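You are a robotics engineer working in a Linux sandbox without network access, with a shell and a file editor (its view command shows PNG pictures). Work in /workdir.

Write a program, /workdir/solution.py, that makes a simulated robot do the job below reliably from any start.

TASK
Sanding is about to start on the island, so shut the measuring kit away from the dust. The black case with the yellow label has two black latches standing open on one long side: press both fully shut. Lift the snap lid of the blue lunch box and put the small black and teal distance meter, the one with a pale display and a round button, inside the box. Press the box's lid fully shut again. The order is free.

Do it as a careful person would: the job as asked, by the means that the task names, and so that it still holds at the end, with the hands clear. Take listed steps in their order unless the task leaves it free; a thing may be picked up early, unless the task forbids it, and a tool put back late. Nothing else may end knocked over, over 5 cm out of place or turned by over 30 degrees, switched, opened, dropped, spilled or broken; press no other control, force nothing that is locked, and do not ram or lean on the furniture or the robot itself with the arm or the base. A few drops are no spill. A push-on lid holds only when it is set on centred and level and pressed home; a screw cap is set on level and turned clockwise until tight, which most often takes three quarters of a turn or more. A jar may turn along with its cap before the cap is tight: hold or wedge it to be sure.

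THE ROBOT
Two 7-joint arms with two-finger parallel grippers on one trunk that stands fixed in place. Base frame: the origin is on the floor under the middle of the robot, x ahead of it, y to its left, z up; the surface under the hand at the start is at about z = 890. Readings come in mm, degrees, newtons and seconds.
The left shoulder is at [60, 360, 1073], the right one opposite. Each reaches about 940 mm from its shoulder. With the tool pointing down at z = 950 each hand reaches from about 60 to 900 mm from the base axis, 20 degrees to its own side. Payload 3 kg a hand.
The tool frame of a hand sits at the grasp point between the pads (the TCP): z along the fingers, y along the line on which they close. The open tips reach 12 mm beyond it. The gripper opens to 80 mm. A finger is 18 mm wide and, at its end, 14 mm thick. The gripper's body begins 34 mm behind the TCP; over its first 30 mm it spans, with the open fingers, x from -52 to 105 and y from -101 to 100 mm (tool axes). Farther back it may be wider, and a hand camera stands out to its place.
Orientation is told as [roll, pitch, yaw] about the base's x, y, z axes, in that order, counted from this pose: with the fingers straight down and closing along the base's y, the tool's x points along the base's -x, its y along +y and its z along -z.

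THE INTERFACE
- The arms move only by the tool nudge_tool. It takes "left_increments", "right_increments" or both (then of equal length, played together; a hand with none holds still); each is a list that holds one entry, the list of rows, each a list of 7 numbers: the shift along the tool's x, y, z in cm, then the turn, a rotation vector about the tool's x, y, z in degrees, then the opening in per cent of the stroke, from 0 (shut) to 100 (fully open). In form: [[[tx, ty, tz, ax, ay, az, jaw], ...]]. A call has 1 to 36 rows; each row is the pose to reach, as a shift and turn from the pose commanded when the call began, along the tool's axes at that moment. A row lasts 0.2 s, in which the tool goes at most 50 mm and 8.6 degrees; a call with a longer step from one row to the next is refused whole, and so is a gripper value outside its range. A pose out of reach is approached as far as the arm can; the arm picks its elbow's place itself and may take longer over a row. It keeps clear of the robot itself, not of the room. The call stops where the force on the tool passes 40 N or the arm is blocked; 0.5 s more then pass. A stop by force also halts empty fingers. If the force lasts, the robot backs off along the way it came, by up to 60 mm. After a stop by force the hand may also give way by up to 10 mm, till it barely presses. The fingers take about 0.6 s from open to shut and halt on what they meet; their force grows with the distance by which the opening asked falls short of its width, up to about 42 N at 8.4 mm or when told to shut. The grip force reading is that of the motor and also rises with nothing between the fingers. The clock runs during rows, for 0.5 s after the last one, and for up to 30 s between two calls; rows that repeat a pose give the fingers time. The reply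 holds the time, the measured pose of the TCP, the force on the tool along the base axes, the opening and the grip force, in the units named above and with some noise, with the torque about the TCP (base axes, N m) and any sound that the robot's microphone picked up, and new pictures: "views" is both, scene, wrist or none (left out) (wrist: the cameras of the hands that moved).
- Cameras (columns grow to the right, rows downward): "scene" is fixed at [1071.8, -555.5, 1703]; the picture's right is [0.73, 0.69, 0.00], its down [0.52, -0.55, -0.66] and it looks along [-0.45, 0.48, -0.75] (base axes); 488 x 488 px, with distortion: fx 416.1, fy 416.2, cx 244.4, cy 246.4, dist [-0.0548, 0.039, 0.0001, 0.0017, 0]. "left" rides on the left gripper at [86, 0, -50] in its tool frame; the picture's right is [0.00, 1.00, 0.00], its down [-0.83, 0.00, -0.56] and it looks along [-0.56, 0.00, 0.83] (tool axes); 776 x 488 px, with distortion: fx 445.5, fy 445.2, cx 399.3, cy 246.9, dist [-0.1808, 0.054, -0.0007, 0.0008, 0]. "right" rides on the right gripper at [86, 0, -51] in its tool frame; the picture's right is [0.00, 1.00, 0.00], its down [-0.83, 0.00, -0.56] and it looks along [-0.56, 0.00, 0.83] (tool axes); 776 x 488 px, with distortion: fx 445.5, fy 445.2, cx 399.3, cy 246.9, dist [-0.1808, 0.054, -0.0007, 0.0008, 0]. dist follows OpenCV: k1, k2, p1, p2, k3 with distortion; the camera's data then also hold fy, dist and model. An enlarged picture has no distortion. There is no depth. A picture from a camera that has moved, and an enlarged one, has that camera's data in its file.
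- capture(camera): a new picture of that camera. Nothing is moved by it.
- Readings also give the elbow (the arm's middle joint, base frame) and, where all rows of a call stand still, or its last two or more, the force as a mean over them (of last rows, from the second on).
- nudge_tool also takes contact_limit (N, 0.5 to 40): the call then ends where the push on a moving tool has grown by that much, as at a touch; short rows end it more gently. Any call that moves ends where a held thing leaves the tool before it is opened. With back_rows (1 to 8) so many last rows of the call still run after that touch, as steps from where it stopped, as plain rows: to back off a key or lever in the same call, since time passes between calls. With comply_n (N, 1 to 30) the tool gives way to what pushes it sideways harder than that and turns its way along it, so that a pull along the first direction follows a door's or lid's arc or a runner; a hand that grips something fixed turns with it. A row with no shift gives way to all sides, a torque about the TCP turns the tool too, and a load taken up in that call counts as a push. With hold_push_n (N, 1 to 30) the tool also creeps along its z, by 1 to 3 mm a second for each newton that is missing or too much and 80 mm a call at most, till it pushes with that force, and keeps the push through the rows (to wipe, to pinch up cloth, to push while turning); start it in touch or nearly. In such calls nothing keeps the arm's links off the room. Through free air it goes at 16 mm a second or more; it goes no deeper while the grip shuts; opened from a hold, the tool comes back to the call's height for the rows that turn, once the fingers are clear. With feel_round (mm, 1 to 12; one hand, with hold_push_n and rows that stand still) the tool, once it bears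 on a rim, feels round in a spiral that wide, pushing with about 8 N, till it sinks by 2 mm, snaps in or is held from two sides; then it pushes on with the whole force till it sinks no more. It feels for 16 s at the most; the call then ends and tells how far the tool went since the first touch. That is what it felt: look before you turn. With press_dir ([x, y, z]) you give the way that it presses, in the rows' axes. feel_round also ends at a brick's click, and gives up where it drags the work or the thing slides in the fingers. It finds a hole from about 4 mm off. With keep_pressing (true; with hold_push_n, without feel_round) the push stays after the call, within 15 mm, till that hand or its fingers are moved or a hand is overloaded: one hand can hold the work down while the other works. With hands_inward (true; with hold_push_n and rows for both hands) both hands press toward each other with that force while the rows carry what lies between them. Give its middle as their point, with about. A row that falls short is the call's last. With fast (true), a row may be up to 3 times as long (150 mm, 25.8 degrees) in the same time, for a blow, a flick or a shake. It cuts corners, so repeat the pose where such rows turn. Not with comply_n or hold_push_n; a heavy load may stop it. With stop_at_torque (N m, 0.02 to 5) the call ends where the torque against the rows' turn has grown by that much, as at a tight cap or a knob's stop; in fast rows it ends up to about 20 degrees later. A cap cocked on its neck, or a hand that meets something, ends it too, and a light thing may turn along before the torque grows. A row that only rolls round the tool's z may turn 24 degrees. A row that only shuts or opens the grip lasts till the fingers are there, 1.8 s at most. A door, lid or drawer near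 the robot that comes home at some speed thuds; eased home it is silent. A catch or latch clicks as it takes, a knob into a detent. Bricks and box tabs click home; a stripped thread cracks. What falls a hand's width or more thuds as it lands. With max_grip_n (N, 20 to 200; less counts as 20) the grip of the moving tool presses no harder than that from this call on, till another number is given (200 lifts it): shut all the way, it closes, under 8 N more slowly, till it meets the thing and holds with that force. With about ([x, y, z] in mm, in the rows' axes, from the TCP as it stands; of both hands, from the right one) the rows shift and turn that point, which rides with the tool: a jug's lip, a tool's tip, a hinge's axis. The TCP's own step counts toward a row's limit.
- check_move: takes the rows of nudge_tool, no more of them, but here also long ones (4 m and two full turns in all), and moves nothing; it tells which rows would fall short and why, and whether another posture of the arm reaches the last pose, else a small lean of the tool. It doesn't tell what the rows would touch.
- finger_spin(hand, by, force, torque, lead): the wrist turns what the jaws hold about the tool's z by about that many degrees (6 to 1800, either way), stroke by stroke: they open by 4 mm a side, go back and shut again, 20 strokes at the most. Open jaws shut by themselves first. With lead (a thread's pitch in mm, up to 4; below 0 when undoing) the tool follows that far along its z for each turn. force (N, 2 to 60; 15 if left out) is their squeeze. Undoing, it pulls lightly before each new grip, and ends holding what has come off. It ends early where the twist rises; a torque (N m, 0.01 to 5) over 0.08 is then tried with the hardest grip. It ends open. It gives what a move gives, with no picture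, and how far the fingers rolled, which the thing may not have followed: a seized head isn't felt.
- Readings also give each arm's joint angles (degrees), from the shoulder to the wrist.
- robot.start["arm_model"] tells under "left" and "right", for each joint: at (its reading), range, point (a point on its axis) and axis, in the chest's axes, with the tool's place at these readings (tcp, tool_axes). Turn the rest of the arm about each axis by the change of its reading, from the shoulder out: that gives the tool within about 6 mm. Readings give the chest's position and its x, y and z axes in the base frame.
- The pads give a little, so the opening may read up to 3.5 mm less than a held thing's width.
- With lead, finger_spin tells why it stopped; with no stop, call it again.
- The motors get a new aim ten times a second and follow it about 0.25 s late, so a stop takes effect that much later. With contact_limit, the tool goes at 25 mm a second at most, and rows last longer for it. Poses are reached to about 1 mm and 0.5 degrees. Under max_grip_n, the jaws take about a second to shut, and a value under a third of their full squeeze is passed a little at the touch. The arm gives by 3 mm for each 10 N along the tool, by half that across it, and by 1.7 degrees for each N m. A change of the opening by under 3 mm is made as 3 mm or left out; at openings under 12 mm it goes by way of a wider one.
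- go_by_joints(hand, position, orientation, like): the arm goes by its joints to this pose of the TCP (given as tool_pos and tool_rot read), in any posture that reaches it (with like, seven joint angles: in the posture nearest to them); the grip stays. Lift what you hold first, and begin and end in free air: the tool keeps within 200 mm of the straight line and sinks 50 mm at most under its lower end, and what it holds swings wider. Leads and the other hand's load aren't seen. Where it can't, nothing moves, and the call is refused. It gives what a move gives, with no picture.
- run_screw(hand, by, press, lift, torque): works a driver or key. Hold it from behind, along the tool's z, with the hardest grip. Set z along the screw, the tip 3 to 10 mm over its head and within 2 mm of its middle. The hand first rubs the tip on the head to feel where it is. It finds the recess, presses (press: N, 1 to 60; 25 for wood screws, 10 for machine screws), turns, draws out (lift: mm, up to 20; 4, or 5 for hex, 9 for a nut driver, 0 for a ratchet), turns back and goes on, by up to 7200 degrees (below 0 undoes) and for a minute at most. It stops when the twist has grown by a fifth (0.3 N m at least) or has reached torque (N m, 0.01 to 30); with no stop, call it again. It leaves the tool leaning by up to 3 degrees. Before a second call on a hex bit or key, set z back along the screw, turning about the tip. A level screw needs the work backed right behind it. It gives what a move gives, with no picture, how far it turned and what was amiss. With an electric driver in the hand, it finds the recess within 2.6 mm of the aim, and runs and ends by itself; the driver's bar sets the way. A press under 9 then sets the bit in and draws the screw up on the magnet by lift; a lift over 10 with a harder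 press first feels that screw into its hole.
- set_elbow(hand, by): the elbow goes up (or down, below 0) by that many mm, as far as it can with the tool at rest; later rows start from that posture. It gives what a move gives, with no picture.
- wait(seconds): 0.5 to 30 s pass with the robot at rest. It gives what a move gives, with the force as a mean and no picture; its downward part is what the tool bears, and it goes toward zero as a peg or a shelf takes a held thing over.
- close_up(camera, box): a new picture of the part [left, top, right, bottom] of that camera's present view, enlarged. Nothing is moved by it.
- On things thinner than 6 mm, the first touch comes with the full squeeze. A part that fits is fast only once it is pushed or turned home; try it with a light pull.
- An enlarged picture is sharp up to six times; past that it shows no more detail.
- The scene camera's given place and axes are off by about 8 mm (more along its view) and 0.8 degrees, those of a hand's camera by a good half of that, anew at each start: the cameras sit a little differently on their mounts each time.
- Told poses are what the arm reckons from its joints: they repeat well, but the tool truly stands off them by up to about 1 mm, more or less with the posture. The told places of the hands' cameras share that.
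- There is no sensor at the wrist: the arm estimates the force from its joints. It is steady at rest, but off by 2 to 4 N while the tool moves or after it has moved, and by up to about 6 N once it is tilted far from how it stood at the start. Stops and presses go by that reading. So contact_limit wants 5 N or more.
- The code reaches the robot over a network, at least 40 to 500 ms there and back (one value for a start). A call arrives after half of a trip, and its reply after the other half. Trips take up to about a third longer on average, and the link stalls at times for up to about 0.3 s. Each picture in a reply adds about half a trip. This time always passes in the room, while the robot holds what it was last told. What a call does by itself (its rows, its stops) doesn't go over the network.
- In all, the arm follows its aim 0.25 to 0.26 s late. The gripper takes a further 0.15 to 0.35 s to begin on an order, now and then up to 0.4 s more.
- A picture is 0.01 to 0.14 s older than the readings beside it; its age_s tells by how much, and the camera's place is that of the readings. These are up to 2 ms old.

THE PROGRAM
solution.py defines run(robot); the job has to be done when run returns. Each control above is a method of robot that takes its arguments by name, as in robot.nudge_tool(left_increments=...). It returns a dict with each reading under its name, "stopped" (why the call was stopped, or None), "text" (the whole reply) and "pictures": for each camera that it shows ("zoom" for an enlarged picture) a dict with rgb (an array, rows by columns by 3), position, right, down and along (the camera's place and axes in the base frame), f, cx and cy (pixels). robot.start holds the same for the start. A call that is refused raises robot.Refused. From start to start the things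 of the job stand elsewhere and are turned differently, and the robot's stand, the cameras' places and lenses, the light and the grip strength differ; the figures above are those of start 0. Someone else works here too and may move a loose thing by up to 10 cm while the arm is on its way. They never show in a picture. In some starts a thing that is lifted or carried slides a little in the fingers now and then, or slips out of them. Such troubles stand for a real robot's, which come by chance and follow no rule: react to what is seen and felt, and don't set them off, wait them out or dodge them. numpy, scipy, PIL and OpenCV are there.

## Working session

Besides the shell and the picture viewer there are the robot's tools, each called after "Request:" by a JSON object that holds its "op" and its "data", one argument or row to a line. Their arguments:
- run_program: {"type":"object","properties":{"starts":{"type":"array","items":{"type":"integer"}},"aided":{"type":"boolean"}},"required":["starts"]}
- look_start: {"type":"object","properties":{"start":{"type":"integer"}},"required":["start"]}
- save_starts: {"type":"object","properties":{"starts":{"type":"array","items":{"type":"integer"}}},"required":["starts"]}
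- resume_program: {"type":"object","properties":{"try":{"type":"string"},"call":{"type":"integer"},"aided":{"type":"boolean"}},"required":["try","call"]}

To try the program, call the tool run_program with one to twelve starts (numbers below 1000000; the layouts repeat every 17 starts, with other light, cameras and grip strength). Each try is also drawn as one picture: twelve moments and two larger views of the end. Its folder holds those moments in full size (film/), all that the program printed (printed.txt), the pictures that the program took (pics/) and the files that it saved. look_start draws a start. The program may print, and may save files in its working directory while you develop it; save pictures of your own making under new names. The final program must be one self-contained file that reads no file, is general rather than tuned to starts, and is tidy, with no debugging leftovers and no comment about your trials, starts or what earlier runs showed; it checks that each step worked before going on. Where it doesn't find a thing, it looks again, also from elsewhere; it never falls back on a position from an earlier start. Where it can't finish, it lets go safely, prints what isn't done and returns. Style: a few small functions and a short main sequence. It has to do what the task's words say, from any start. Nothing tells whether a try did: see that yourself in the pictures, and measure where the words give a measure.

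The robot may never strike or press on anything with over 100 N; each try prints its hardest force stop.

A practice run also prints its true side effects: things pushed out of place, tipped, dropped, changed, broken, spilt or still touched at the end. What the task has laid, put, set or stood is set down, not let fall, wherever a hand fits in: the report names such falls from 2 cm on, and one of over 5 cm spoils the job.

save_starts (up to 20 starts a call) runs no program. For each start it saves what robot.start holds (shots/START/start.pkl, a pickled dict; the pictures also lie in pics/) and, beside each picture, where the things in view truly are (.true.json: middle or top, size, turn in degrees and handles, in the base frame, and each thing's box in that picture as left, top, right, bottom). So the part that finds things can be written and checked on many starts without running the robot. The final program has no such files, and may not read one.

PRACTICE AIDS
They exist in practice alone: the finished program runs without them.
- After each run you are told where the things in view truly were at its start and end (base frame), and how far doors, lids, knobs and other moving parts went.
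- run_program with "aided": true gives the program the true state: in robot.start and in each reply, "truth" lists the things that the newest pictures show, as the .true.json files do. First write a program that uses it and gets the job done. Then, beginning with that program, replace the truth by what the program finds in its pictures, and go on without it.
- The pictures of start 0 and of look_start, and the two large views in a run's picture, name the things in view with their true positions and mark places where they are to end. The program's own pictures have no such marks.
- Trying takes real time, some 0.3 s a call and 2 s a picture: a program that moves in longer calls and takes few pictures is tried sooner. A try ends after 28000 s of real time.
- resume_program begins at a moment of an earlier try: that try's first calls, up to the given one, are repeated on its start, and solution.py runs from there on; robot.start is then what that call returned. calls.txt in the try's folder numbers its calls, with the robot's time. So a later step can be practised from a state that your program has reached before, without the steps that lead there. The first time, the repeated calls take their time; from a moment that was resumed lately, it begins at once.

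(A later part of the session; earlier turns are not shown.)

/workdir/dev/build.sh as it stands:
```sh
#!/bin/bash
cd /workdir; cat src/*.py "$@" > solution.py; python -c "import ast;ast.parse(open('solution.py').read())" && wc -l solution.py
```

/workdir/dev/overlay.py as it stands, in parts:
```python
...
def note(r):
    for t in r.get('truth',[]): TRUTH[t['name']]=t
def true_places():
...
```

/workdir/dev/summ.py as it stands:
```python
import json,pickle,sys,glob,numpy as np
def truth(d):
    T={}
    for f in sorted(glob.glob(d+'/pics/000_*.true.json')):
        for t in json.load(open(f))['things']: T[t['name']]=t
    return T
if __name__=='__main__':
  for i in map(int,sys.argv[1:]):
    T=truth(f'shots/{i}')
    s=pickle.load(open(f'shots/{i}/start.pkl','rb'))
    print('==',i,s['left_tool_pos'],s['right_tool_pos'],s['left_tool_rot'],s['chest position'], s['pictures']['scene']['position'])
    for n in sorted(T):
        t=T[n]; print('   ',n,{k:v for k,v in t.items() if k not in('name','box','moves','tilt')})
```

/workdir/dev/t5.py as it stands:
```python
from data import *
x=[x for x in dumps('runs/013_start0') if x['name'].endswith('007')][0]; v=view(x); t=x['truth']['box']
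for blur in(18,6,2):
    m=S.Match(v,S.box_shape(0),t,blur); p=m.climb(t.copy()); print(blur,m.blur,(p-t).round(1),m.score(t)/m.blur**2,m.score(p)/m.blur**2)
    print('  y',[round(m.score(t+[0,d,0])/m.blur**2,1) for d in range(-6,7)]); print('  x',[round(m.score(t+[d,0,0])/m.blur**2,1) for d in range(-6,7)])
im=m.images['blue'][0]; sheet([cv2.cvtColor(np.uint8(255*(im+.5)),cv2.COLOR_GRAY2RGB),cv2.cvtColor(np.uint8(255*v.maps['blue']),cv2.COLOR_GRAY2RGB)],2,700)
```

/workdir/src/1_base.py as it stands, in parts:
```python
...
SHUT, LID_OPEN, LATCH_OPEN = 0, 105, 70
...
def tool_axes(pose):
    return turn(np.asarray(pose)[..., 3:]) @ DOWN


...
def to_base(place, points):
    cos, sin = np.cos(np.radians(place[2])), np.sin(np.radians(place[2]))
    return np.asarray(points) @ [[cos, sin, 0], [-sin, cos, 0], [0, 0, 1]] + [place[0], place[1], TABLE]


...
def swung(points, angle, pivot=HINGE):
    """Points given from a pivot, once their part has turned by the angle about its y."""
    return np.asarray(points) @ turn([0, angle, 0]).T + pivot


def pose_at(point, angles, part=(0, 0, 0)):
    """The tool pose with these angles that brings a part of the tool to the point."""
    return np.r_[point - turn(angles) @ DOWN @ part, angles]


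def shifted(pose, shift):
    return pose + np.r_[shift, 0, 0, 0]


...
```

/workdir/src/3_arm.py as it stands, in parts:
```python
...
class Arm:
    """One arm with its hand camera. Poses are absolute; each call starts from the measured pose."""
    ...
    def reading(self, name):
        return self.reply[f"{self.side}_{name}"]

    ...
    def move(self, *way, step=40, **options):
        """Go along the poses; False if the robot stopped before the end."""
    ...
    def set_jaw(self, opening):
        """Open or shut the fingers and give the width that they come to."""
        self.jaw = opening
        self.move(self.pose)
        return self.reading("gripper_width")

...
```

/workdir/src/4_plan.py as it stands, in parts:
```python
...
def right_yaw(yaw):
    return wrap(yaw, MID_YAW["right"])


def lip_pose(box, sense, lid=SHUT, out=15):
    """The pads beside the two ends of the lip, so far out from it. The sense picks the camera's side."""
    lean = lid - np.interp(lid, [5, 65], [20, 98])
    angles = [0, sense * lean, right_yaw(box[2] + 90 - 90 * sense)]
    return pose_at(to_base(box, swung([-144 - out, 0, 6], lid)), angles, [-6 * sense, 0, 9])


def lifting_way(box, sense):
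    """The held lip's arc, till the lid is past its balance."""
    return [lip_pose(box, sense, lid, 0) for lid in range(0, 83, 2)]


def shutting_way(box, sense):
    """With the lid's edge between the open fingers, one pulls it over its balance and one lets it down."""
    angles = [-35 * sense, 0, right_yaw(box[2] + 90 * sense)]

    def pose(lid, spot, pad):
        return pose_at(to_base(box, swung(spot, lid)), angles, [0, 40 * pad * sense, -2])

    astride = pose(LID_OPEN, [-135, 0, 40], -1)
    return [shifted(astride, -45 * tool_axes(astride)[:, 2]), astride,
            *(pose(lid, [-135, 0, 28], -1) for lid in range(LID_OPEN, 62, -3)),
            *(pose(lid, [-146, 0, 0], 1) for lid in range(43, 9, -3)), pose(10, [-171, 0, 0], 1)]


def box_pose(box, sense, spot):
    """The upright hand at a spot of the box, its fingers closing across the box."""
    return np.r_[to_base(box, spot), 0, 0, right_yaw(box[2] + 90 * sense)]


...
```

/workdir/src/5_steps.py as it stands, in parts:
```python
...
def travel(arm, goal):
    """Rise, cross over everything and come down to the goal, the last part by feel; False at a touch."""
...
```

View /workdir/runs/014_start0/film.png

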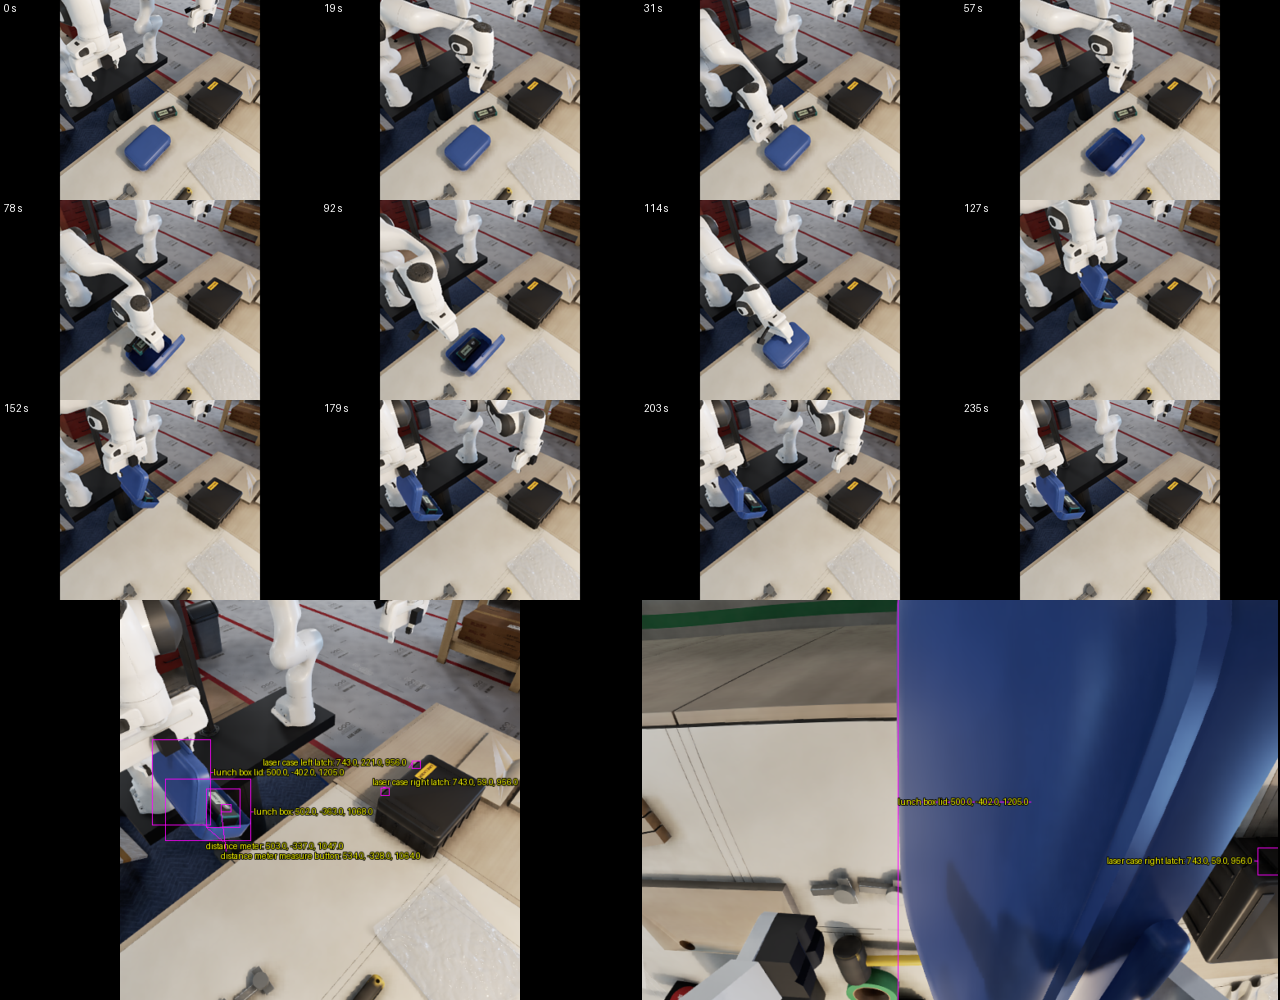

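```bash
cd /workdir && ls dev runs runs/014_start0 runs/014_start0/film; cat runs/014_start0/calls.txt | sed -n 30,50p | cut -c1-150; grep -l "def shut_lid\|def close_lid" dev/*.py
```

```text
dev:
build.sh
cam.py
collect.py
data.py
e1.py
e2.py
e3.py
e4.py
e5.py
e6.py
ev.py
ev2.py
ev3.pkl
ev3.py
ev_box.pkl
ev_case.pkl
ev_meter.pkl
hand.py
lib0.py
lib1.py
m.png
m2.png
mont.py
overlay.py
plan.py
plan2.py
scenes_a.png
scenes_b.png
show.sh
summ.py
sv.py
t1.py
t2.py
t3.py
t4.py
t5.py
tb.txt
tc.txt
tm.txt
tune.py

runs:
002_start0
003_start0
004_start0
005_start0
006_start0
007_start4
008_start0
009_start10
010_start0
010_start1
011_start11
011_start12
011_start14
011_start15
011_start2
011_start3
011_start4
011_start5
011_start6
011_start7
011_start8
011_start9
012_start0
013_start0
014_start0
014_start1
014_start4

runs/014_start0:
calls.txt
film
film.png
log.txt
pics
printed.txt
solution.py
v001.pkl
v002.pkl
v003.pkl
v004.pkl
v005.pkl
v006.pkl
v007.pkl
v008.pkl
v009.pkl
v010.pkl
v011.pkl
v012.pkl
v013.pkl
v014.pkl
v015.pkl
v016.pkl
v017.pkl
v018.pkl
v019.pkl
v020.pkl
v021.pkl
v022.pkl
v023.pkl
v024.pkl
v025.pkl
v026.pkl
v027.pkl
v028.pkl
v029.pkl
v030.pkl
v031.pkl

runs/014_start0/film:
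00_0s.png
01_19s.png
02_31s.png
03_57s.png
04_78s.png
05_92s.png
06_114s.png
07_127s.png
08_152s.png
09_179s.png
10_203s.png
11_235s.png
30 77.6 s nudge_tool
31 78.5 s nudge_tool
32 80.1 s nudge_tool
33 82.5 s nudge_tool
34 84.9 s nudge_tool
35 86.0 s nudge_tool
36 87.7 s nudge_tool
37 88.9 s nudge_tool
38 91.8 s nudge_tool
39 92.7 s nudge_tool
40 98.3 s nudge_tool
41 99.2 s nudge_tool
42 105.1 s nudge_tool
43 107.5 s nudge_tool
44 113.6 s nudge_tool
45 116.9 s nudge_tool
46 120.1 s nudge_tool
47 121.0 s nudge_tool
48 125.7 s nudge_tool
49 126.5 s nudge_tool
50 130.1 s nudge_tool
```

```bash
cd /workdir && grep -n "def \|shut" dev/t5.py | head -60; sed -n '/def close_lid/,/^def [a-z]*(/p' dev/t5.py dev/lib1.py | head -60; python - <<'E'
from PIL import Image
im=Image.open('runs/014_start0/film/06_114s.png'); print(im.size)
w,h=im.size
im.crop((int(w*.2),int(h*.45),int(w*.7),int(h*.95))).resize((800,800),Image.LANCZOS).save('dev/m.png')
E
```

```text
(640, 400)
```

View /workdir/dev/m.png

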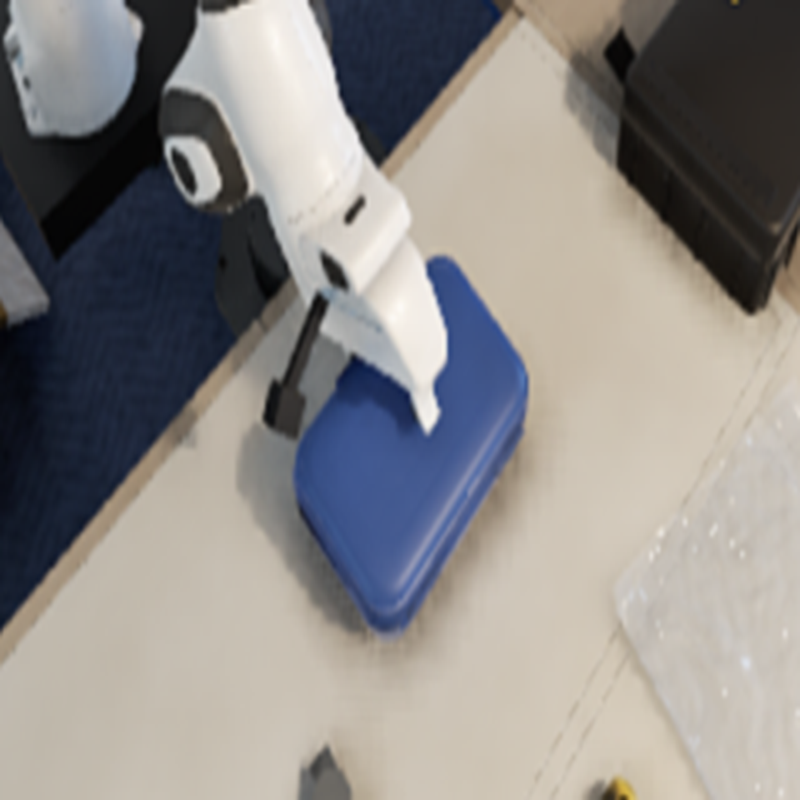

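```bash
cd /workdir && grep -n "^def " dev/lib1.py dev/t[345].py dev/e[3456].py | head -60; grep -n -A32 "def shut\|def lower\|def close" runs/009_start10/solution.py | head -80
```

```text
dev/lib1.py:5:def turn(roll,pitch,yaw): return Rotation.from_euler('xyz',[roll,pitch,yaw],degrees=True).as_matrix()
dev/lib1.py:6:def axes(pose): return turn(*pose[3:])@DOWN
dev/lib1.py:7:def wrap(a,mid=0): return (a-mid+180)%360-180+mid
dev/lib1.py:8:def pose_at(point,angles,part=(0,0,0)): return np.r_[point-turn(*angles)@DOWN@np.array(part,float),angles]
dev/lib1.py:9:def spot(thing,local): return turn(0,0,thing[2])@np.array(local,float)+[thing[0],thing[1],TABLE]
dev/lib1.py:10:def on_lid(box,angle,local): return spot(box,turn(0,angle,0)@np.array(local,float)+[71,0,44])
dev/lib1.py:12:def log(*a):
dev/lib1.py:40:def note(r):
dev/lib1.py:44:def box_now():
dev/lib1.py:46:def meter_now():
dev/lib1.py:48:def up(p,dz): return p+[0,0,dz,0,0,0]
dev/e3.py:1:def run(robot):
dev/e4.py:1:def run(robot):
dev/e5.py:1:def run(robot):
dev/e6.py:1:def lip(box,th,out=0):
dev/e6.py:4:def run(robot):
```

```bash
cd /workdir && cat dev/e5.py | cut -c1-220; echo; cat dev/e4.py | cut -c1-220 | tail -30
```

```text
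def run(robot):
    b=Bot(robot); h='left'
    T=things(robot.start); N=('laser case','laser case left latch','laser case right latch')
    v=np.array([1.,0,0]); u=np.array([0,-1.,0]); R=tilted(u,v,-30); C=np.array([-9,0,12.])
    for n in N[1:]:
        pv=np.array(T[n]['pivot'])
        def at(a,r=30,off=0): 
            a=np.radians(a); return pv+r*(-v*np.sin(a)+Z*np.cos(a))-v*off-R@C
        p=at(100)-v*25
        b.go(h,p+Z*100,R,0)
        b.go(h,p,R,step=20,views='wrist'); show(b.last,N)
        b.path(h,[(at(100),R,None)]+[(at(a),R,None) for a in range(90,15,-10)],step=5,views='both'); show(b.last,N)
        b.go(h,at(0,32,-10),step=1.5,contact_limit=8,views='both'); show(b.last,N)
        b.go(h,at(0,32,-10),step=1.,contact_limit=8,views='both'); show(b.last,N)
        b.go(h,at(0,32,50)+Z*40,None,100,views='both'); show(b.last,N)

def run(robot):
    b=Bot(robot); h='right'
    C=np.array([-6,0,9.])
    def pose(th,phi,out=0):
        Q=Rot.from_rotvec(-u*np.radians(th)).as_matrix(); R=tilted(u,v,phi)
        return o+v*71+Z*44+Q@(-v*(144+out)+Z*6)-R@C,R
    for k in range(3):
        o,u,v=boxframe(things(b.last))
        p,R=pose(0,-20,15)
        b.go(h,p+Z*80,R,100)
        b.go(h,p,R,step=15,views='wrist'); show(b.last)
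        if np.linalg.norm(boxframe(things(b.last))[0]-o)<3: break
        b.go(h,p+Z*80,R,100,views='both')
    b.go(h,*pose(0,-20,-2),step=2,views='wrist'); show(b.last)
    o,u,v=boxframe(things(b.last))
    b.go(h,*pose(0,-20,0),step=2,views='wrist'); show(b.last)
    b.go(h,None,None,68/.8,views='wrist'); show(b.last)
    b.path(h,[(*pose(t,-20+t),None) for t in range(1,11)],views='wrist'); show(b.last)
    for t0 in range(10,90,20):
        b.path(h,[(*pose(t,-10-(t-10)/6),None) for t in range(t0+2,t0+21,2)],views='both'); show(b.last)
    b.go(h,None,None,100,views='both'); show(b.last)
    b.go(h,b.cmd[h][0]-v*80+Z*50,None,views='both'); show(b.last)
```

```bash
cd /workdir && cat dev/e6.py | cut -c1-220; grep -n -i "click\|lid" runs/008_start0/log.txt runs/009_start10/log.txt 2>/dev/null | tail -20 | cut -c1-250
```

```text
def lip(box,th,out=0):
    al=np.interp(th,[5,65],[20,98])
    return pose_at(on_lid(box,th,[-144-out,0,6]),[0,th-al,box[2]],[-6,0,9])
def run(robot):
    A=Arm(robot,'right'); Lf=Arm(robot,'left'); note(robot.start)
    Lf.move([500,400,1250,0,0,0])
    # drag
    for k in range(3):
        box=box_now(); az=np.degrees(np.arctan2(box[1]+360,box[0]-60))
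        p=pose_at(spot(box,[0,0,75]),[0,-25,az],[9,0,12])
        A.move(up(p,60),views='scene')
        if np.linalg.norm(box_now()-box)<3: break
    A.move(up(p,-10),step=5,contact_limit=6,views='both')
    d=-turn(0,0,az)@[70,0,0]
    A.move(A.aim+[*d,0,0,0],step=5,hold_push_n=6,press_dir=(axes(A.aim).T@[0,0,-1]).tolist(),views='both')
    A.aim=A.pose(); A.move(up(A.aim,60),views='both')
    for k in range(3):
        box=box_now()
        A.move(up(lip(box,0,15),70)); A.move(lip(box,0,15),step=10,contact_limit=10,views='wrist')
        if np.linalg.norm(box_now()-box)<3: break
        A.move(up(A.aim,70),views='both')
    A.move(lip(box,0,-4),step=3); A.move(jaw=68,views='wrist')
    box[:2]=spot(box,[3.5,0,0])[:2]
    A.move(*[lip(box,t) for t in range(2,41,2)],views='both')
    A.move(*[lip(box,t) for t in range(42,83,2)],views='both')
    A.move(jaw=80,views='both')
    A.move(up(A.aim,30)+[*(turn(0,0,box[2])@[-60,0,0]),0,0,0],views='both')
    for k in range(3):
        m=meter_now(); yaw=wrap(m[2]*2)/2
        g=np.r_[spot(m,[0,0,24]),0,0,yaw]
        A.move(up(g,215)); A.move(up(g,60)); A.move(g,step=10,contact_limit=10,views='wrist')
        if np.linalg.norm(meter_now()-m)<3: break
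        A.move(up(A.aim,100),views='both')
    A.move(jaw=0,views='wrist'); A.move(up(g,100),views='both')
    box=box_now(); yaw=wrap((box[2]+90)*2,60)/2
    q=np.r_[spot(box,[-6,0,26]),0,0,yaw]
    A.move(up(q,100),views='both')
    A.move(up(q,30),step=10,contact_limit=8,views='both')
    A.move(up(q,-4),step=3,contact_limit=6,views='both')
    A.move(jaw=65,views='both'); A.move(up(q,60),step=10,views='both'); A.move(up(q,170),jaw=80,views='both')
    box=box_now(); sg=1 if wrap(yaw-box[2])>0 else -1
    def cage(point,tilt,part): return pose_at(point,[-tilt*sg,0,yaw],[0,part[0]*-sg,part[1]])
    rear=lambda th,r,t: cage(on_lid(box,th,[-r,0,t]),20,(40,12))
    A.move(rear(105,165,40),views='both')
    A.move(rear(105,120,38),step=10,contact_limit=8,views='both')
    A.move(*[rear(t,120,31) for t in range(103,80,-3)],views='both')
    A.move(*[rear(t,120,31) for t in range(79,62,-3)],views='both')
    front=lambda th,out=0: cage(on_lid(box,th,[-146-out,0,0]),np.interp(th,[20,55],[35,22]),(-40,-2))
    A.move(*[front(t) for t in range(52,29,-3)],views='both')
    A.move(*[front(t) for t in range(27,9,-3)],views='both')
    A.move(front(10,25),step=2,views='both')
    A.move(up(A.aim,60),jaw=0,views='both')
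    p=np.r_[spot(box,[-45,0,75+12]),0,0,yaw]
    A.move(up(p,25)); A.move(up(p,-10),step=2,contact_limit=10,views='both')
    A.move(up(p,100),jaw=80,views='both')
runs/009_start10/log.txt:28:      box [ 732. -340.   25.] 911.0 0 lid 105.0 meter [638.0, -96.0, 906.0] -160.0 0
runs/009_start10/log.txt:30:      box [ 732. -340.   25.] 911.0 0 lid 105.0 meter [638.0, -96.0, 906.0] -160.0 0
runs/009_start10/log.txt:32:      box [ 732. -340.   25.] 911.0 0 lid 105.0 meter [638.0, -97.0, 1005.0] -160.0 0
runs/009_start10/log.txt:34:      box [ 732. -340.   25.] 911.0 0 lid 105.0 meter [727.0, -342.0, 1008.0] -66.0 0
runs/009_start10/log.txt:36:      box [ 732. -340.   25.] 911.0 0 lid 105.0 meter [727.0, -342.0, 937.0] -65.0 0
runs/009_start10/log.txt:38:      box [ 732. -340.   25.] 911.0 0 lid 105.0 meter [727.0, -342.0, 910.0] -65.0 0
runs/009_start10/log.txt:40:      box [ 732. -340.   25.] 911.0 0 lid 105.0 meter [727.0, -342.0, 910.0] -65.0 0
runs/009_start10/log.txt:42:      box [ 732. -340.   25.] 911.0 0 lid 105.0 meter [727.0, -342.0, 910.0] -65.0 0
runs/009_start10/log.txt:44:      box [ 732. -340.   25.] 911.0 0 lid 105.0 meter [727.0, -342.0, 910.0] -65.0 0
runs/009_start10/log.txt:46:      box [ 732. -340.   25.] 911.0 0 lid 105.0 meter [727.0, -342.0, 910.0] -65.0 0
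runs/009_start10/log.txt:48:      box [ 732. -341.   25.] 911.0 0 lid 104.1 meter [726.0, -342.0, 910.0] -65.0 0
runs/009_start10/log.txt:50:      box [ 732. -341.   25.] 911.0 0 lid 80.8 meter [726.0, -342.0, 910.0] -65.0 0
runs/009_start10/log.txt:52:      box [ 732. -341.   25.] 911.0 0 lid 44.0 meter [726.0, -342.0, 910.0] -65.0 0
runs/009_start10/log.txt:54:      box [ 732. -341.   25.] 911.0 0 lid 29.6 meter [726.0, -342.0, 910.0] -65.0 0
runs/009_start10/log.txt:56:      box [ 733. -340.   25.] 911.0 0 lid 10.3 meter [727.0, -342.0, 910.0] -65.0 0
runs/009_start10/log.txt:57:t 73.7 right [674.2, -367.3, 985.5] [-34.6, -0.3, 114.9] F [2.8, 1.0, 1.1] w 79.8 0.0 stop None ['heard: click'] J [-33, 11, 34, 130, 42, 12, -154]
runs/009_start10/log.txt:58:      box [ 733. -340.   25.] 911.0 0 lid -0.0 meter [727.0, -342.0, 910.0] -65.0 0
runs/009_start10/log.txt:60:      box [ 733. -340.   25.] 911.0 0 lid -0.0 meter [727.0, -342.0, 910.0] -65.0 0
runs/009_start10/log.txt:63:      box [ 733. -340.   25.] 911.0 0 lid -0.0 meter [728.0, -342.0, 910.0] -65.0 0
runs/009_start10/log.txt:65:      box [ 733. -340.   25.] 911.0 0 lid -0.0 meter [728.0, -342.0, 910.0] -65.0 0
```

```bash
cd /workdir && cat > dev/x1.py <<'E'

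def state(arm,tag=''):
    t=true_places(); print(tag,'tcp',np.round(arm.pose,1).tolist(),'box',t.get('box'),'lid',t.get('lid'),'F',arm.reading('wrist_force'),'click' in arm.reply['text'])
def run(robot):
    arm=Arm(robot,'right'); box=np.array([781.6,-324.3,1.5])
    outside, astride, *way, free = shutting_way(box, 1)
    for k in range(0,len(way),3):
        arm.move(*way[k:k+3],views='both'); state(arm,k)
    for s in (0.33,0.66,1,1.4):
        arm.move(way[-1]+s*(free-way[-1]),step=2,views='both'); state(arm,s)
E
dev/build.sh dev/overlay.py dev/x1.py
```

```text
925 solution.py
```

Request:
{"op": "resume_program", "data": {
  "try": "014_start0",
  "call": 43,
  "aided": true
}}

```text
start 0: the program ran to its end; ended at 128 s after 13 calls; force stops 0; side effects: lunch box lid is still touched; picture: runs/015_start0/film.png
truly, at the start (base frame, mm): laser case left latch middle [723.0, 221.0, 942.0], turned to 70.0 degrees (shut 0.0, open 70.0); laser case right latch middle [723.0, 59.0, 942.0], turned to 70.0 degrees (shut 0.0, open 70.0); lunch box lid middle [770.0, -325.0, 957.0], turned to -0.0 degrees (shut 0.0, open 105.0); distance meter middle [685.0, -104.0, 906.0], turned 66.0 degrees; lunch box middle [773.0, -325.0, 911.0], turned -88.0 degrees; laser case lid middle [850.0, 140.0, 986.0], turned to -0.0 degrees (shut 0.0, open 105.0); laser case middle [836.0, 140.0, 922.0], turned -90.0 degrees
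truly, at the end (base frame, mm): laser case left latch middle [723.0, 221.0, 942.0], turned to 70.0 degrees (shut 0.0, open 70.0); laser case right latch middle [723.0, 59.0, 942.0], turned to 70.0 degrees (shut 0.0, open 70.0); lunch box lid middle [734.0, -324.0, 973.0], turned to 13.3 degrees (shut 0.0, open 105.0); distance meter middle [727.0, -324.0, 910.0], turned 93.0 degrees; lunch box middle [729.0, -324.0, 911.0], turned -88.0 degrees; distance meter measure button middle [726.0, -294.0, 930.0], slid to -0.0 (shut 0.0, open 4.0); cup hinge middle [853.0, -532.0, 902.0], turned 174.0 degrees; cup hinge middle [858.0, -617.0, 902.0], turned -173.0 degrees; rubber mallet middle [1035.0, -485.0, 919.0], turned -90.0 degrees
truly, parts that move: laser case left latch turns from 0 (shut) to 70 (open) degrees: 70 at the start, 70 to 70 on the way, 70 at the end; laser case right latch turns from 0 (shut) to 70 (open) degrees: 70 at the start, 70 to 70 on the way, 70 at the end; lunch box lid turns from 0 (shut) to 105 (open) degrees: -0 at the start, -0 to 105 on the way, 13.3 at the end; laser case lid turns from 0 (shut) to 105 (open) degrees: -0 at the start, -0 to -0 on the way, -0 at the end; distance meter measure button slides from 0 (shut) to 4 (open) mm: -0 at the start, -0 to -0 on the way, -0 at the end; yellow tape measure hook slides from 0 (shut) to 75 (open) mm: -0 at the start, -0 to -0 on the way, -0 at the end; first island cupboard left door turns from 0 (shut) to 88 (open) degrees: 0 at the start, 0 to 0 on the way, 0 at the end
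0 tcp [870.1, -322.4, 1037.9, -35.3, 0.2, 91.7] box [ 780. -325.    2.] lid 99.6 F [0.9, 0.9, 1.3] False
3 tcp [849.3, -322.5, 1044.6, -35.1, -0.2, 91.7] box [ 780. -325.    2.] lid 90.5 F [1.4, 1.5, 3.2] False
6 tcp [827.5, -323.2, 1046.8, -34.7, 0.1, 91.7] box [ 780. -325.    2.] lid 81.0 F [0.4, 0.0, 0.5] False
9 tcp [805.6, -322.7, 1045.6, -34.8, 0.1, 91.1] box [ 780. -325.    2.] lid 71.2 F [0.0, 1.8, -0.6] False
12 tcp [784.8, -325.1, 1042.8, -35.3, -0.2, 91.7] box [ 779. -325.    2.] lid 39.6 F [1.5, 1.9, 1.1] False
15 tcp [769.4, -324.4, 1043.2, -34.9, 0.1, 91.7] box [ 760. -324.    1.] lid 39.8 F [-1.0, 1.2, 2.3] False
18 tcp [757.9, -324.5, 1024.7, -34.9, 0.1, 91.2] box [ 760. -324.    1.] lid 30.6 F [1.0, 0.3, -0.6] False
21 tcp [748.6, -325.6, 1002.2, -35.2, -0.1, 91.5] box [ 760. -324.    1.] lid 20.3 F [0.0, -0.4, 0.3] False
24 tcp [742.8, -324.6, 980.8, -34.9, 0.2, 91.5] box [ 760. -324.    1.] lid 11.3 F [-1.7, 1.2, 0.6] False
0.33 tcp [735.1, -325.9, 981.5, -34.9, 0.2, 91.5] box [ 758. -324.    1.] lid 10.8 F [0.5, 0.8, 0.2] False
0.66 tcp [725.8, -325.7, 983.5, -35.3, -0.1, 91.5] box [ 749. -324.    1.] lid 11.6 F [-0.2, 0.5, -0.4] False
1 tcp [718.7, -326.1, 984.8, -34.8, -0.2, 91.5] box [ 741. -324.    2.] lid 12.2 F [1.3, 2.0, 1.5] False
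1.4 tcp [708.0, -326.2, 987.6, -34.9, -0.2, 91.5] box [ 729. -324.    2.] lid 13.4 F [1.4, 2.7, 0.4] False
```

```bash
cd /workdir && python - <<'E'
def sub(f,a,b):
    s=open(f).read(); assert s.count(a)==1,(f,a,s.count(a)); open(f,'w').write(s.replace(a,b))
s=open('src/4_plan.py').read()
a=s.index('def shutting_way'); b=s.index('def box_pose')
s=s[:a]+'''def shutting_way(box, sense):
    """With the lid's edge between the open fingers, one pulls it over its balance and one lets it down.

    The hand leans so that the lip falls on the middle of the second pad, where nothing can catch it.
    """
    def pose(lid, spot, lean, pad):
        angles = [-lean * sense, 0, right_yaw(box[2] + 90 * sense)]
        return pose_at(to_base(box, swung(spot, lid)), angles, [0, pad[0] * sense, pad[1]])

    astride = pose(LID_OPEN, [-120, 0, 40], 30, (-40, 12))
    pulling = [pose(lid, [-120, 0, 31], max(85 - lid, lid - 75), (-40, 12)) for lid in range(LID_OPEN, 59, -3)]
    lowering = [pose(lid, [-146, 0, 3], min(35, 63 - lid), (40, 1)) for lid in range(36, 8, -3)]
    outside = shifted(astride, -45 * tool_axes(astride)[:, 2])
    return [outside, astride, *pulling, *lowering, pose(9, [-171, 0, 3], 35, (40, 1))]


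'''+s[b:]
open('src/4_plan.py','w').write(s)
E
cat > dev/x1.py <<'E'

def state(arm,tag=''):
    t=true_places(); print(tag,'tcp',np.round(arm.pose[[0,2,3]],1).tolist(),'box',t.get('box'),'lid',t.get('lid'),'click' in arm.reply['text'],'thud' in arm.reply['text'])
def run(robot):
    arm=Arm(robot,'right'); box=np.array([780.+OFF,-324.3,1.5])
    outside, astride, *way, free = shutting_way(box, 1)
    arm.move(outside,astride)
    arm.move(*way[:8])
    for k in range(8,len(way),3):
        arm.move(*way[k:k+3],views='scene'); state(arm,k)
    for s in (0.33,0.66,1):
        arm.move(way[-1]+s*(free-way[-1]),step=2,views='scene'); state(arm,s)
E
echo "OFF=5" > dev/x0.py
dev/build.sh dev/overlay.py dev/x0.py dev/x1.py
```

```text
931 solution.py
```

Request:
{"op": "resume_program", "data": {
  "try": "014_start0",
  "call": 42,
  "aided": true
}}

```text
start 0: the program ran to its end; ended at 122 s after 11 calls; force stops 0; side effects: none; picture: runs/016_start0/film.png
truly, at the start (base frame, mm): laser case left latch middle [723.0, 221.0, 942.0], turned to 70.0 degrees (shut 0.0, open 70.0); laser case right latch middle [723.0, 59.0, 942.0], turned to 70.0 degrees (shut 0.0, open 70.0); lunch box lid middle [770.0, -325.0, 957.0], turned to -0.0 degrees (shut 0.0, open 105.0); distance meter middle [685.0, -104.0, 906.0], turned 66.0 degrees; lunch box middle [773.0, -325.0, 911.0], turned -88.0 degrees; laser case lid middle [850.0, 140.0, 986.0], turned to -0.0 degrees (shut 0.0, open 105.0); laser case middle [836.0, 140.0, 922.0], turned -90.0 degrees
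truly, at the end (base frame, mm): laser case left latch middle [723.0, 221.0, 942.0], turned to 70.0 degrees (shut 0.0, open 70.0); laser case right latch middle [723.0, 59.0, 942.0], turned to 70.0 degrees (shut 0.0, open 70.0); lunch box lid middle [772.0, -325.0, 957.0], turned to -0.0 degrees (shut 0.0, open 105.0); distance meter middle [771.0, -325.0, 910.0], turned 92.0 degrees; lunch box middle [775.0, -325.0, 911.0], turned -88.0 degrees; distance meter measure button middle [770.0, -295.0, 930.0], slid to -0.0 (shut 0.0, open 4.0); cup hinge middle [853.0, -532.0, 902.0], turned 174.0 degrees; cup hinge middle [858.0, -617.0, 902.0], turned -173.0 degrees; rubber mallet middle [1035.0, -485.0, 919.0], turned -90.0 degrees; air bag middle [1122.0, -164.0, 904.0]
truly, parts that move: laser case left latch turns from 0 (shut) to 70 (open) degrees: 70 at the start, 70 to 70 on the way, 70 at the end; laser case right latch turns from 0 (shut) to 70 (open) degrees: 70 at the start, 70 to 70 on the way, 70 at the end; lunch box lid turns from 0 (shut) to 105 (open) degrees: -0 at the start, -0 to 105 on the way, -0 at the end; laser case lid turns from 0 (shut) to 105 (open) degrees: -0 at the start, -0 to -0 on the way, -0 at the end; distance meter measure button slides from 0 (shut) to 4 (open) mm: -0 at the start, -0 to -0 on the way, -0 at the end; yellow tape measure hook slides from 0 (shut) to 75 (open) mm: -0 at the start, -0 to -0 on the way, -0 at the end; first island cupboard left door turns from 0 (shut) to 88 (open) degrees: 0 at the start, 0 to 0 on the way, 0 at the end
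8 tcp [813.7, 1062.7, -10.2] box [ 773. -325.    1.] lid 80.9 False False
11 tcp [792.8, 1054.2, -19.0] box [ 773. -325.    1.] lid 70.8 False False
14 tcp [775.4, 1042.2, -26.9] box [ 773. -325.    1.] lid 41.0 False False
17 tcp [759.8, 1026.3, -35.0] box [ 773. -325.    1.] lid 31.3 False False
20 tcp [749.9, 1005.5, -35.0] box [ 773. -325.    1.] lid 21.9 False False
23 tcp [744.2, 983.1, -35.0] box [ 774. -325.    2.] lid 12.5 False False
0.33 tcp [737.3, 985.7, -35.1] box [ 774. -325.    2.] lid 11.5 False False
0.66 tcp [727.8, 986.3, -35.0] box [ 774. -325.    2.] lid 7.5 False False
1 tcp [719.4, 987.1, -35.0] box [ 775. -325.    2.] lid -0.0 True False
```

```bash
cd /workdir && python - <<'E'
def sub(f,a,b):
    s=open(f).read(); assert s.count(a)==1,(f,a,s.count(a)); open(f,'w').write(s.replace(a,b))
sub('src/4_plan.py','''pose(LID_OPEN, [-120, 0, 40], 30, (-40, 12))''','''pose(LID_OPEN, [-134, 0, 40], 30, (-40, 2))''')
sub('src/4_plan.py','''pose(lid, [-120, 0, 31], max(85 - lid, lid - 75), (-40, 12))''','''pose(lid, [-134, 0, 28], max(89 - lid, lid - 75), (-40, 2))''')
E
cat > dev/x1.py <<'E'

def state(arm,tag=''):
    t=true_places(); print(tag,'tcp',np.round(arm.pose[[0,2,3]],1).tolist(),'box',t.get('box'),'lid',t.get('lid'),'click' in arm.reply['text'],'thud' in arm.reply['text'])
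def run(robot):
    arm=Arm(robot,'right'); box=np.array([780.+OFF,-324.3,1.5])
    outside, astride, *way, free = shutting_way(box, 1)
    arm.move(outside,astride,views='scene'); state(arm)
    for k in range(0,len(way),3):
        arm.move(*way[k:k+3],views='scene'); state(arm,k)
    for s in (0.33,0.66,1):
        arm.move(way[-1]+s*(free-way[-1]),step=2,views='scene'); state(arm,s)
E
echo "OFF=5" > dev/x0.py
dev/build.sh dev/overlay.py dev/x0.py dev/x1.py
```

```text
930 solution.py
```

Request:
{"op": "resume_program", "data": {
  "try": "014_start0",
  "call": 42,
  "aided": true
}}

```text
start 0: the program ran to its end; ended at 124 s after 13 calls; force stops 0; side effects: none; picture: runs/017_start0/film.png
truly, at the start (base frame, mm): laser case left latch middle [723.0, 221.0, 942.0], turned to 70.0 degrees (shut 0.0, open 70.0); laser case right latch middle [723.0, 59.0, 942.0], turned to 70.0 degrees (shut 0.0, open 70.0); lunch box lid middle [770.0, -325.0, 957.0], turned to -0.0 degrees (shut 0.0, open 105.0); distance meter middle [685.0, -104.0, 906.0], turned 66.0 degrees; lunch box middle [773.0, -325.0, 911.0], turned -88.0 degrees; laser case lid middle [850.0, 140.0, 986.0], turned to -0.0 degrees (shut 0.0, open 105.0); laser case middle [836.0, 140.0, 922.0], turned -90.0 degrees
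truly, at the end (base frame, mm): laser case left latch middle [723.0, 221.0, 942.0], turned to 70.0 degrees (shut 0.0, open 70.0); laser case right latch middle [723.0, 59.0, 942.0], turned to 70.0 degrees (shut 0.0, open 70.0); lunch box lid middle [778.0, -325.0, 957.0], turned to -0.0 degrees (shut 0.0, open 105.0); lunch box middle [781.0, -325.0, 911.0], turned -88.0 degrees; cup hinge middle [853.0, -532.0, 902.0], turned 174.0 degrees; cup hinge middle [858.0, -617.0, 902.0], turned -173.0 degrees; rubber mallet middle [1035.0, -485.0, 919.0], turned -90.0 degrees; air bag middle [1122.0, -164.0, 904.0]
truly, parts that move: laser case left latch turns from 0 (shut) to 70 (open) degrees: 70 at the start, 70 to 70 on the way, 70 at the end; laser case right latch turns from 0 (shut) to 70 (open) degrees: 70 at the start, 70 to 70 on the way, 70 at the end; lunch box lid turns from 0 (shut) to 105 (open) degrees: -0 at the start, -0 to 105 on the way, -0 at the end; laser case lid turns from 0 (shut) to 105 (open) degrees: -0 at the start, -0 to -0 on the way, -0 at the end; distance meter measure button slides from 0 (shut) to 4 (open) mm: -0 at the start, -0 to -0 on the way, -0 at the end
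 tcp [893.5, 1036.0, -30.1] box [ 780. -325.    2.] lid 105.0 False False
0 tcp [867.7, 1046.6, -24.1] box [ 780. -325.    2.] lid 100.9 False False
3 tcp [845.1, 1059.2, -15.0] box [ 779. -325.    2.] lid 91.7 False False
6 tcp [822.2, 1067.6, -7.9] box [ 779. -325.    2.] lid 82.2 False False
9 tcp [802.5, 1059.6, -17.1] box [ 779. -325.    2.] lid 73.3 False False
12 tcp [782.8, 1051.1, -25.9] box [ 779. -325.    2.] lid 43.5 False False
15 tcp [770.0, 1036.9, -30.1] box [ 779. -325.    2.] lid 35.7 False False
18 tcp [755.4, 1019.6, -35.0] box [ 780. -325.    2.] lid 26.0 False False
21 tcp [748.2, 998.7, -35.0] box [ 780. -325.    2.] lid 17.5 False False
24 tcp [744.6, 983.6, -35.0] box [ 781. -325.    2.] lid 11.3 False False
0.33 tcp [736.2, 984.7, -35.0] box [ 781. -325.    2.] lid 7.9 False False
0.66 tcp [728.9, 986.4, -34.6] box [ 781. -325.    2.] lid -0.0 True False
1 tcp [719.7, 987.1, -35.0] box [ 781. -325.    2.] lid -0.0 False False
```

```bash
cd /workdir && cat > dev/x1.py <<'E'

def state(arm,tag=''):
    t=true_places(); print(tag,'box',t.get('box'),'lid',t.get('lid'),'click' in arm.reply['text'],'thud' in arm.reply['text'],end=' | ')
def run(robot):
    arm=Arm(robot,'right'); note(robot.start); arm.move(arm.pose,views='scene')
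    for off in ([-5,0,0],[0,0,0],[-8,0,0],[9,0,0],[0,10,3]):
        box=true_places()['box']+off; print(); print(off)
        outside, astride, *way, free = shutting_way(box, 1)
        travel(arm,outside); arm.move(astride)
        arm.move(*way[:17],views='scene'); state(arm)
        arm.move(*way[17:],views='scene'); state(arm)
        arm.move(free,step=2,views='scene'); state(arm)
        if true_places()['lid']>1: return
        box=true_places()['box']
        travel(arm,lip_pose(box,1)); arm.move(lip_pose(box,1,out=-2),step=3); arm.set_jaw(68)
        box[:2]=to_base(box,[2,0,0])[:2]
        arm.move(*lifting_way(box,1)); arm.set_jaw(80); arm.move(shifted(arm.pose, -30 * tool_axes(arm.pose)[:, 2]), step=10,views='scene'); state(arm,'opened')
E
dev/build.sh dev/overlay.py dev/x1.py
```

```text
935 solution.py
```

Request:
{"op": "resume_program", "data": {
  "try": "014_start0",
  "call": 42,
  "aided": true
}}

```text
start 0: the program ran to its end; ended at 206 s after 32 calls; force stops 0; side effects: lunch box was pushed out of place; lunch box lid is still touched; picture: runs/018_start0/film.png
truly, at the start (base frame, mm): laser case left latch middle [723.0, 221.0, 942.0], turned to 70.0 degrees (shut 0.0, open 70.0); laser case right latch middle [723.0, 59.0, 942.0], turned to 70.0 degrees (shut 0.0, open 70.0); lunch box lid middle [770.0, -325.0, 957.0], turned to -0.0 degrees (shut 0.0, open 105.0); distance meter middle [685.0, -104.0, 906.0], turned 66.0 degrees; lunch box middle [773.0, -325.0, 911.0], turned -88.0 degrees; laser case lid middle [850.0, 140.0, 986.0], turned to -0.0 degrees (shut 0.0, open 105.0); laser case middle [836.0, 140.0, 922.0], turned -90.0 degrees
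truly, at the end (base frame, mm): laser case left latch middle [723.0, 221.0, 942.0], turned to 70.0 degrees (shut 0.0, open 70.0); laser case right latch middle [723.0, 59.0, 942.0], turned to 70.0 degrees (shut 0.0, open 70.0); lunch box lid middle [705.0, -330.0, 963.0], turned to 105.0 degrees (shut 0.0, open 105.0); distance meter middle [593.0, -336.0, 922.0], turned 93.0 degrees; lunch box middle [564.0, -338.0, 939.0], turned -87.0 degrees; cup hinge middle [853.0, -532.0, 902.0], turned 174.0 degrees; cup hinge middle [858.0, -617.0, 902.0], turned -173.0 degrees; rubber mallet middle [1035.0, -485.0, 919.0], turned -90.0 degrees; air bag middle [1122.0, -164.0, 904.0]
truly, parts that move: laser case left latch turns from 0 (shut) to 70 (open) degrees: 70 at the start, 70 to 70 on the way, 70 at the end; laser case right latch turns from 0 (shut) to 70 (open) degrees: 70 at the start, 70 to 70 on the way, 70 at the end; lunch box lid turns from 0 (shut) to 105 (open) degrees: -0 at the start, -0 to 105 on the way, 105 at the end; laser case lid turns from 0 (shut) to 105 (open) degrees: -0 at the start, -0 to -0 on the way, -0 at the end; distance meter measure button slides from 0 (shut) to 4 (open) mm: -0 at the start, -0 to -0 on the way, -0 at the end

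[-5, 0, 0]
 box [ 780. -325.    2.] lid 34.6 False False |  box [ 780. -325.    2.] lid 6.4 False False |  box [ 780. -325.    2.] lid -0.0 True False | opened box [ 782. -325.    2.] lid 105.0 False False | 
[0, 0, 0]
 box [ 782. -325.    2.] lid 36.3 False False |  box [ 783. -325.    2.] lid 8.4 False False |  box [ 783. -325.    2.] lid -0.0 True False | opened box [ 786. -325.    3.] lid 105.0 False False | 
[-8, 0, 0]
 box [ 656. -330.    2.] lid 105.0 False False |  box [ 586. -336.    3.] lid 105.0 False False |  box [ 564. -338.    3.] lid 105.0 False False |
```

```bash
cd /workdir && python - <<'E'
def sub(f,a,b):
    s=open(f).read(); assert s.count(a)==1,(f,a,s.count(a)); open(f,'w').write(s.replace(a,b))
sub('src/4_plan.py','''pose(LID_OPEN, [-134, 0, 40], 30, (-40, 2))''','''pose(LID_OPEN, [-134, 0, 28], 30, (-18, 2))''')
sub('dev/x1.py','([-5,0,0],[0,0,0],[-8,0,0],[9,0,0],[0,10,3])','([-8,0,0],[0,10,3],[8,0,0],[-12,0,0],[12,0,0])')
E
dev/build.sh dev/overlay.py dev/x1.py; cat dev/plan.py | head -40
```

```text
935 solution.py
from data import *
from summ import truth
import time
def layout(i):
    T=truth(f'/workdir/shots/{i}'); b=T['lunch box']; m=T['distance meter']; l=T['laser case right latch']['pivot']
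    return np.array([*b['centre'][:2],S.wrap(b['yaw']+90)]),np.array([*m['centre'][:2],m['yaw']]),np.array([l[0],l[1]+81,0.])
def plan(box,meter,c,lid=0):
    p=S.plan_slides(box,lid,meter,S.case_blocks(c))
    return (None,None) if p is None else p[::-1]
if __name__=='__main__':
  for i in range(17):
    box,meter,c=layout(i); t=time.time(); bs,ms=plan(box,meter,c); case=S.case_blocks(c)
    b,m=box+bs,meter+ms; bl=S.box_blocks(b,105)+case
    g=S.grips(m,bl); f=S.filling_senses(b,case); gp=S.grip_pose(m,*g[0]); load=(S.filled(S.meter_blocks(m))-gp[:3])@S.tool_axes(gp)
    w=S.low_way(S.within_reach('right',S.raised(gp,60)),S.box_pose(b,f[0],[-25,0,84]),bl,load)
    ly=[[y for y in(0,-20,20,-35,35) if S.feasible('left',[S.latch_pose(c,p,y),S.latch_pose(c,p,y,0,0)],S.box_blocks(box),jaw=0)][:1] for p in S.LATCH_PIVOTS]
    print(i,'box',bs[:2],'meter',ms[:2],'lift',S.lifting_senses(b,case+S.meter_blocks(m)),'fill',f,'grip',g[0],len(g),'low',None if w is None else len(w),'latch',ly,round(time.time()-t,1))
```

Request:
{"op": "resume_program", "data": {
  "try": "014_start0",
  "call": 42,
  "aided": true
}}

```text
start 0: the program ran to its end; ended at 320 s after 66 calls; force stops 0; side effects: none; picture: runs/019_start0/film.png
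truly, at the start (base frame, mm): laser case left latch middle [723.0, 221.0, 942.0], turned to 70.0 degrees (shut 0.0, open 70.0); laser case right latch middle [723.0, 59.0, 942.0], turned to 70.0 degrees (shut 0.0, open 70.0); lunch box lid middle [770.0, -325.0, 957.0], turned to -0.0 degrees (shut 0.0, open 105.0); distance meter middle [685.0, -104.0, 906.0], turned 66.0 degrees; lunch box middle [773.0, -325.0, 911.0], turned -88.0 degrees; laser case lid middle [850.0, 140.0, 986.0], turned to -0.0 degrees (shut 0.0, open 105.0); laser case middle [836.0, 140.0, 922.0], turned -90.0 degrees
truly, at the end (base frame, mm): laser case left latch middle [723.0, 221.0, 942.0], turned to 70.0 degrees (shut 0.0, open 70.0); laser case right latch middle [723.0, 59.0, 942.0], turned to 70.0 degrees (shut 0.0, open 70.0); lunch box lid middle [878.0, -327.0, 1000.0], turned to 105.0 degrees (shut 0.0, open 105.0); distance meter middle [764.0, -328.0, 910.0], turned 92.0 degrees; lunch box middle [766.0, -329.0, 911.0], turned -89.0 degrees; distance meter measure button middle [763.0, -298.0, 930.0], slid to -0.0 (shut 0.0, open 4.0); cup hinge middle [853.0, -532.0, 902.0], turned 174.0 degrees; cup hinge middle [858.0, -617.0, 902.0], turned -173.0 degrees; rubber mallet middle [1035.0, -485.0, 919.0], turned -90.0 degrees; air bag middle [1122.0, -164.0, 904.0]
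truly, parts that move: laser case left latch turns from 0 (shut) to 70 (open) degrees: 70 at the start, 70 to 70 on the way, 70 at the end; laser case right latch turns from 0 (shut) to 70 (open) degrees: 70 at the start, 70 to 70 on the way, 70 at the end; lunch box lid turns from 0 (shut) to 105 (open) degrees: -0 at the start, -0 to 105 on the way, 105 at the end; laser case lid turns from 0 (shut) to 105 (open) degrees: -0 at the start, -0 to -0 on the way, -0 at the end; distance meter measure button slides from 0 (shut) to 4 (open) mm: -0 at the start, -0 to -0 on the way, -0 at the end

[-8, 0, 0]
 box [ 764. -326.    1.] lid 39.2 False False |  box [ 764. -326.    1.] lid 11.8 False False |  box [ 764. -326.    1.] lid -0.0 True False | opened box [ 766. -326.    1.] lid 105.0 False False | 
[0, 10, 3]
 box [ 764. -326.    1.] lid 37.4 False False |  box [ 765. -327.    1.] lid 10.0 False False |  box [ 765. -327.    1.] lid -0.0 True False | opened box [ 768. -328.    1.] lid 105.0 False False | 
[8, 0, 0]
 box [ 768. -328.    1.] lid 39.0 False False |  box [ 768. -328.    1.] lid 11.8 False False |  box [ 768. -328.    1.] lid -0.0 True False | opened box [ 770. -328.    1.] lid 105.0 False False | 
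[-12, 0, 0]
 box [ 753. -329.    1.] lid 38.5 False False |  box [ 754. -329.    1.] lid 11.4 False False |  box [ 754. -329.    1.] lid -0.0 True False | opened box [ 759. -329.    1.] lid 105.0 False False | 
[12, 0, 0]
 box [ 759. -329.    1.] lid 40.6 False False |  box [ 760. -329.    1.] lid 12.7 False False |  box [ 760. -329.    1.] lid -0.0 True False | opened box [ 766. -329.    1.] lid 105.0 False False |
```

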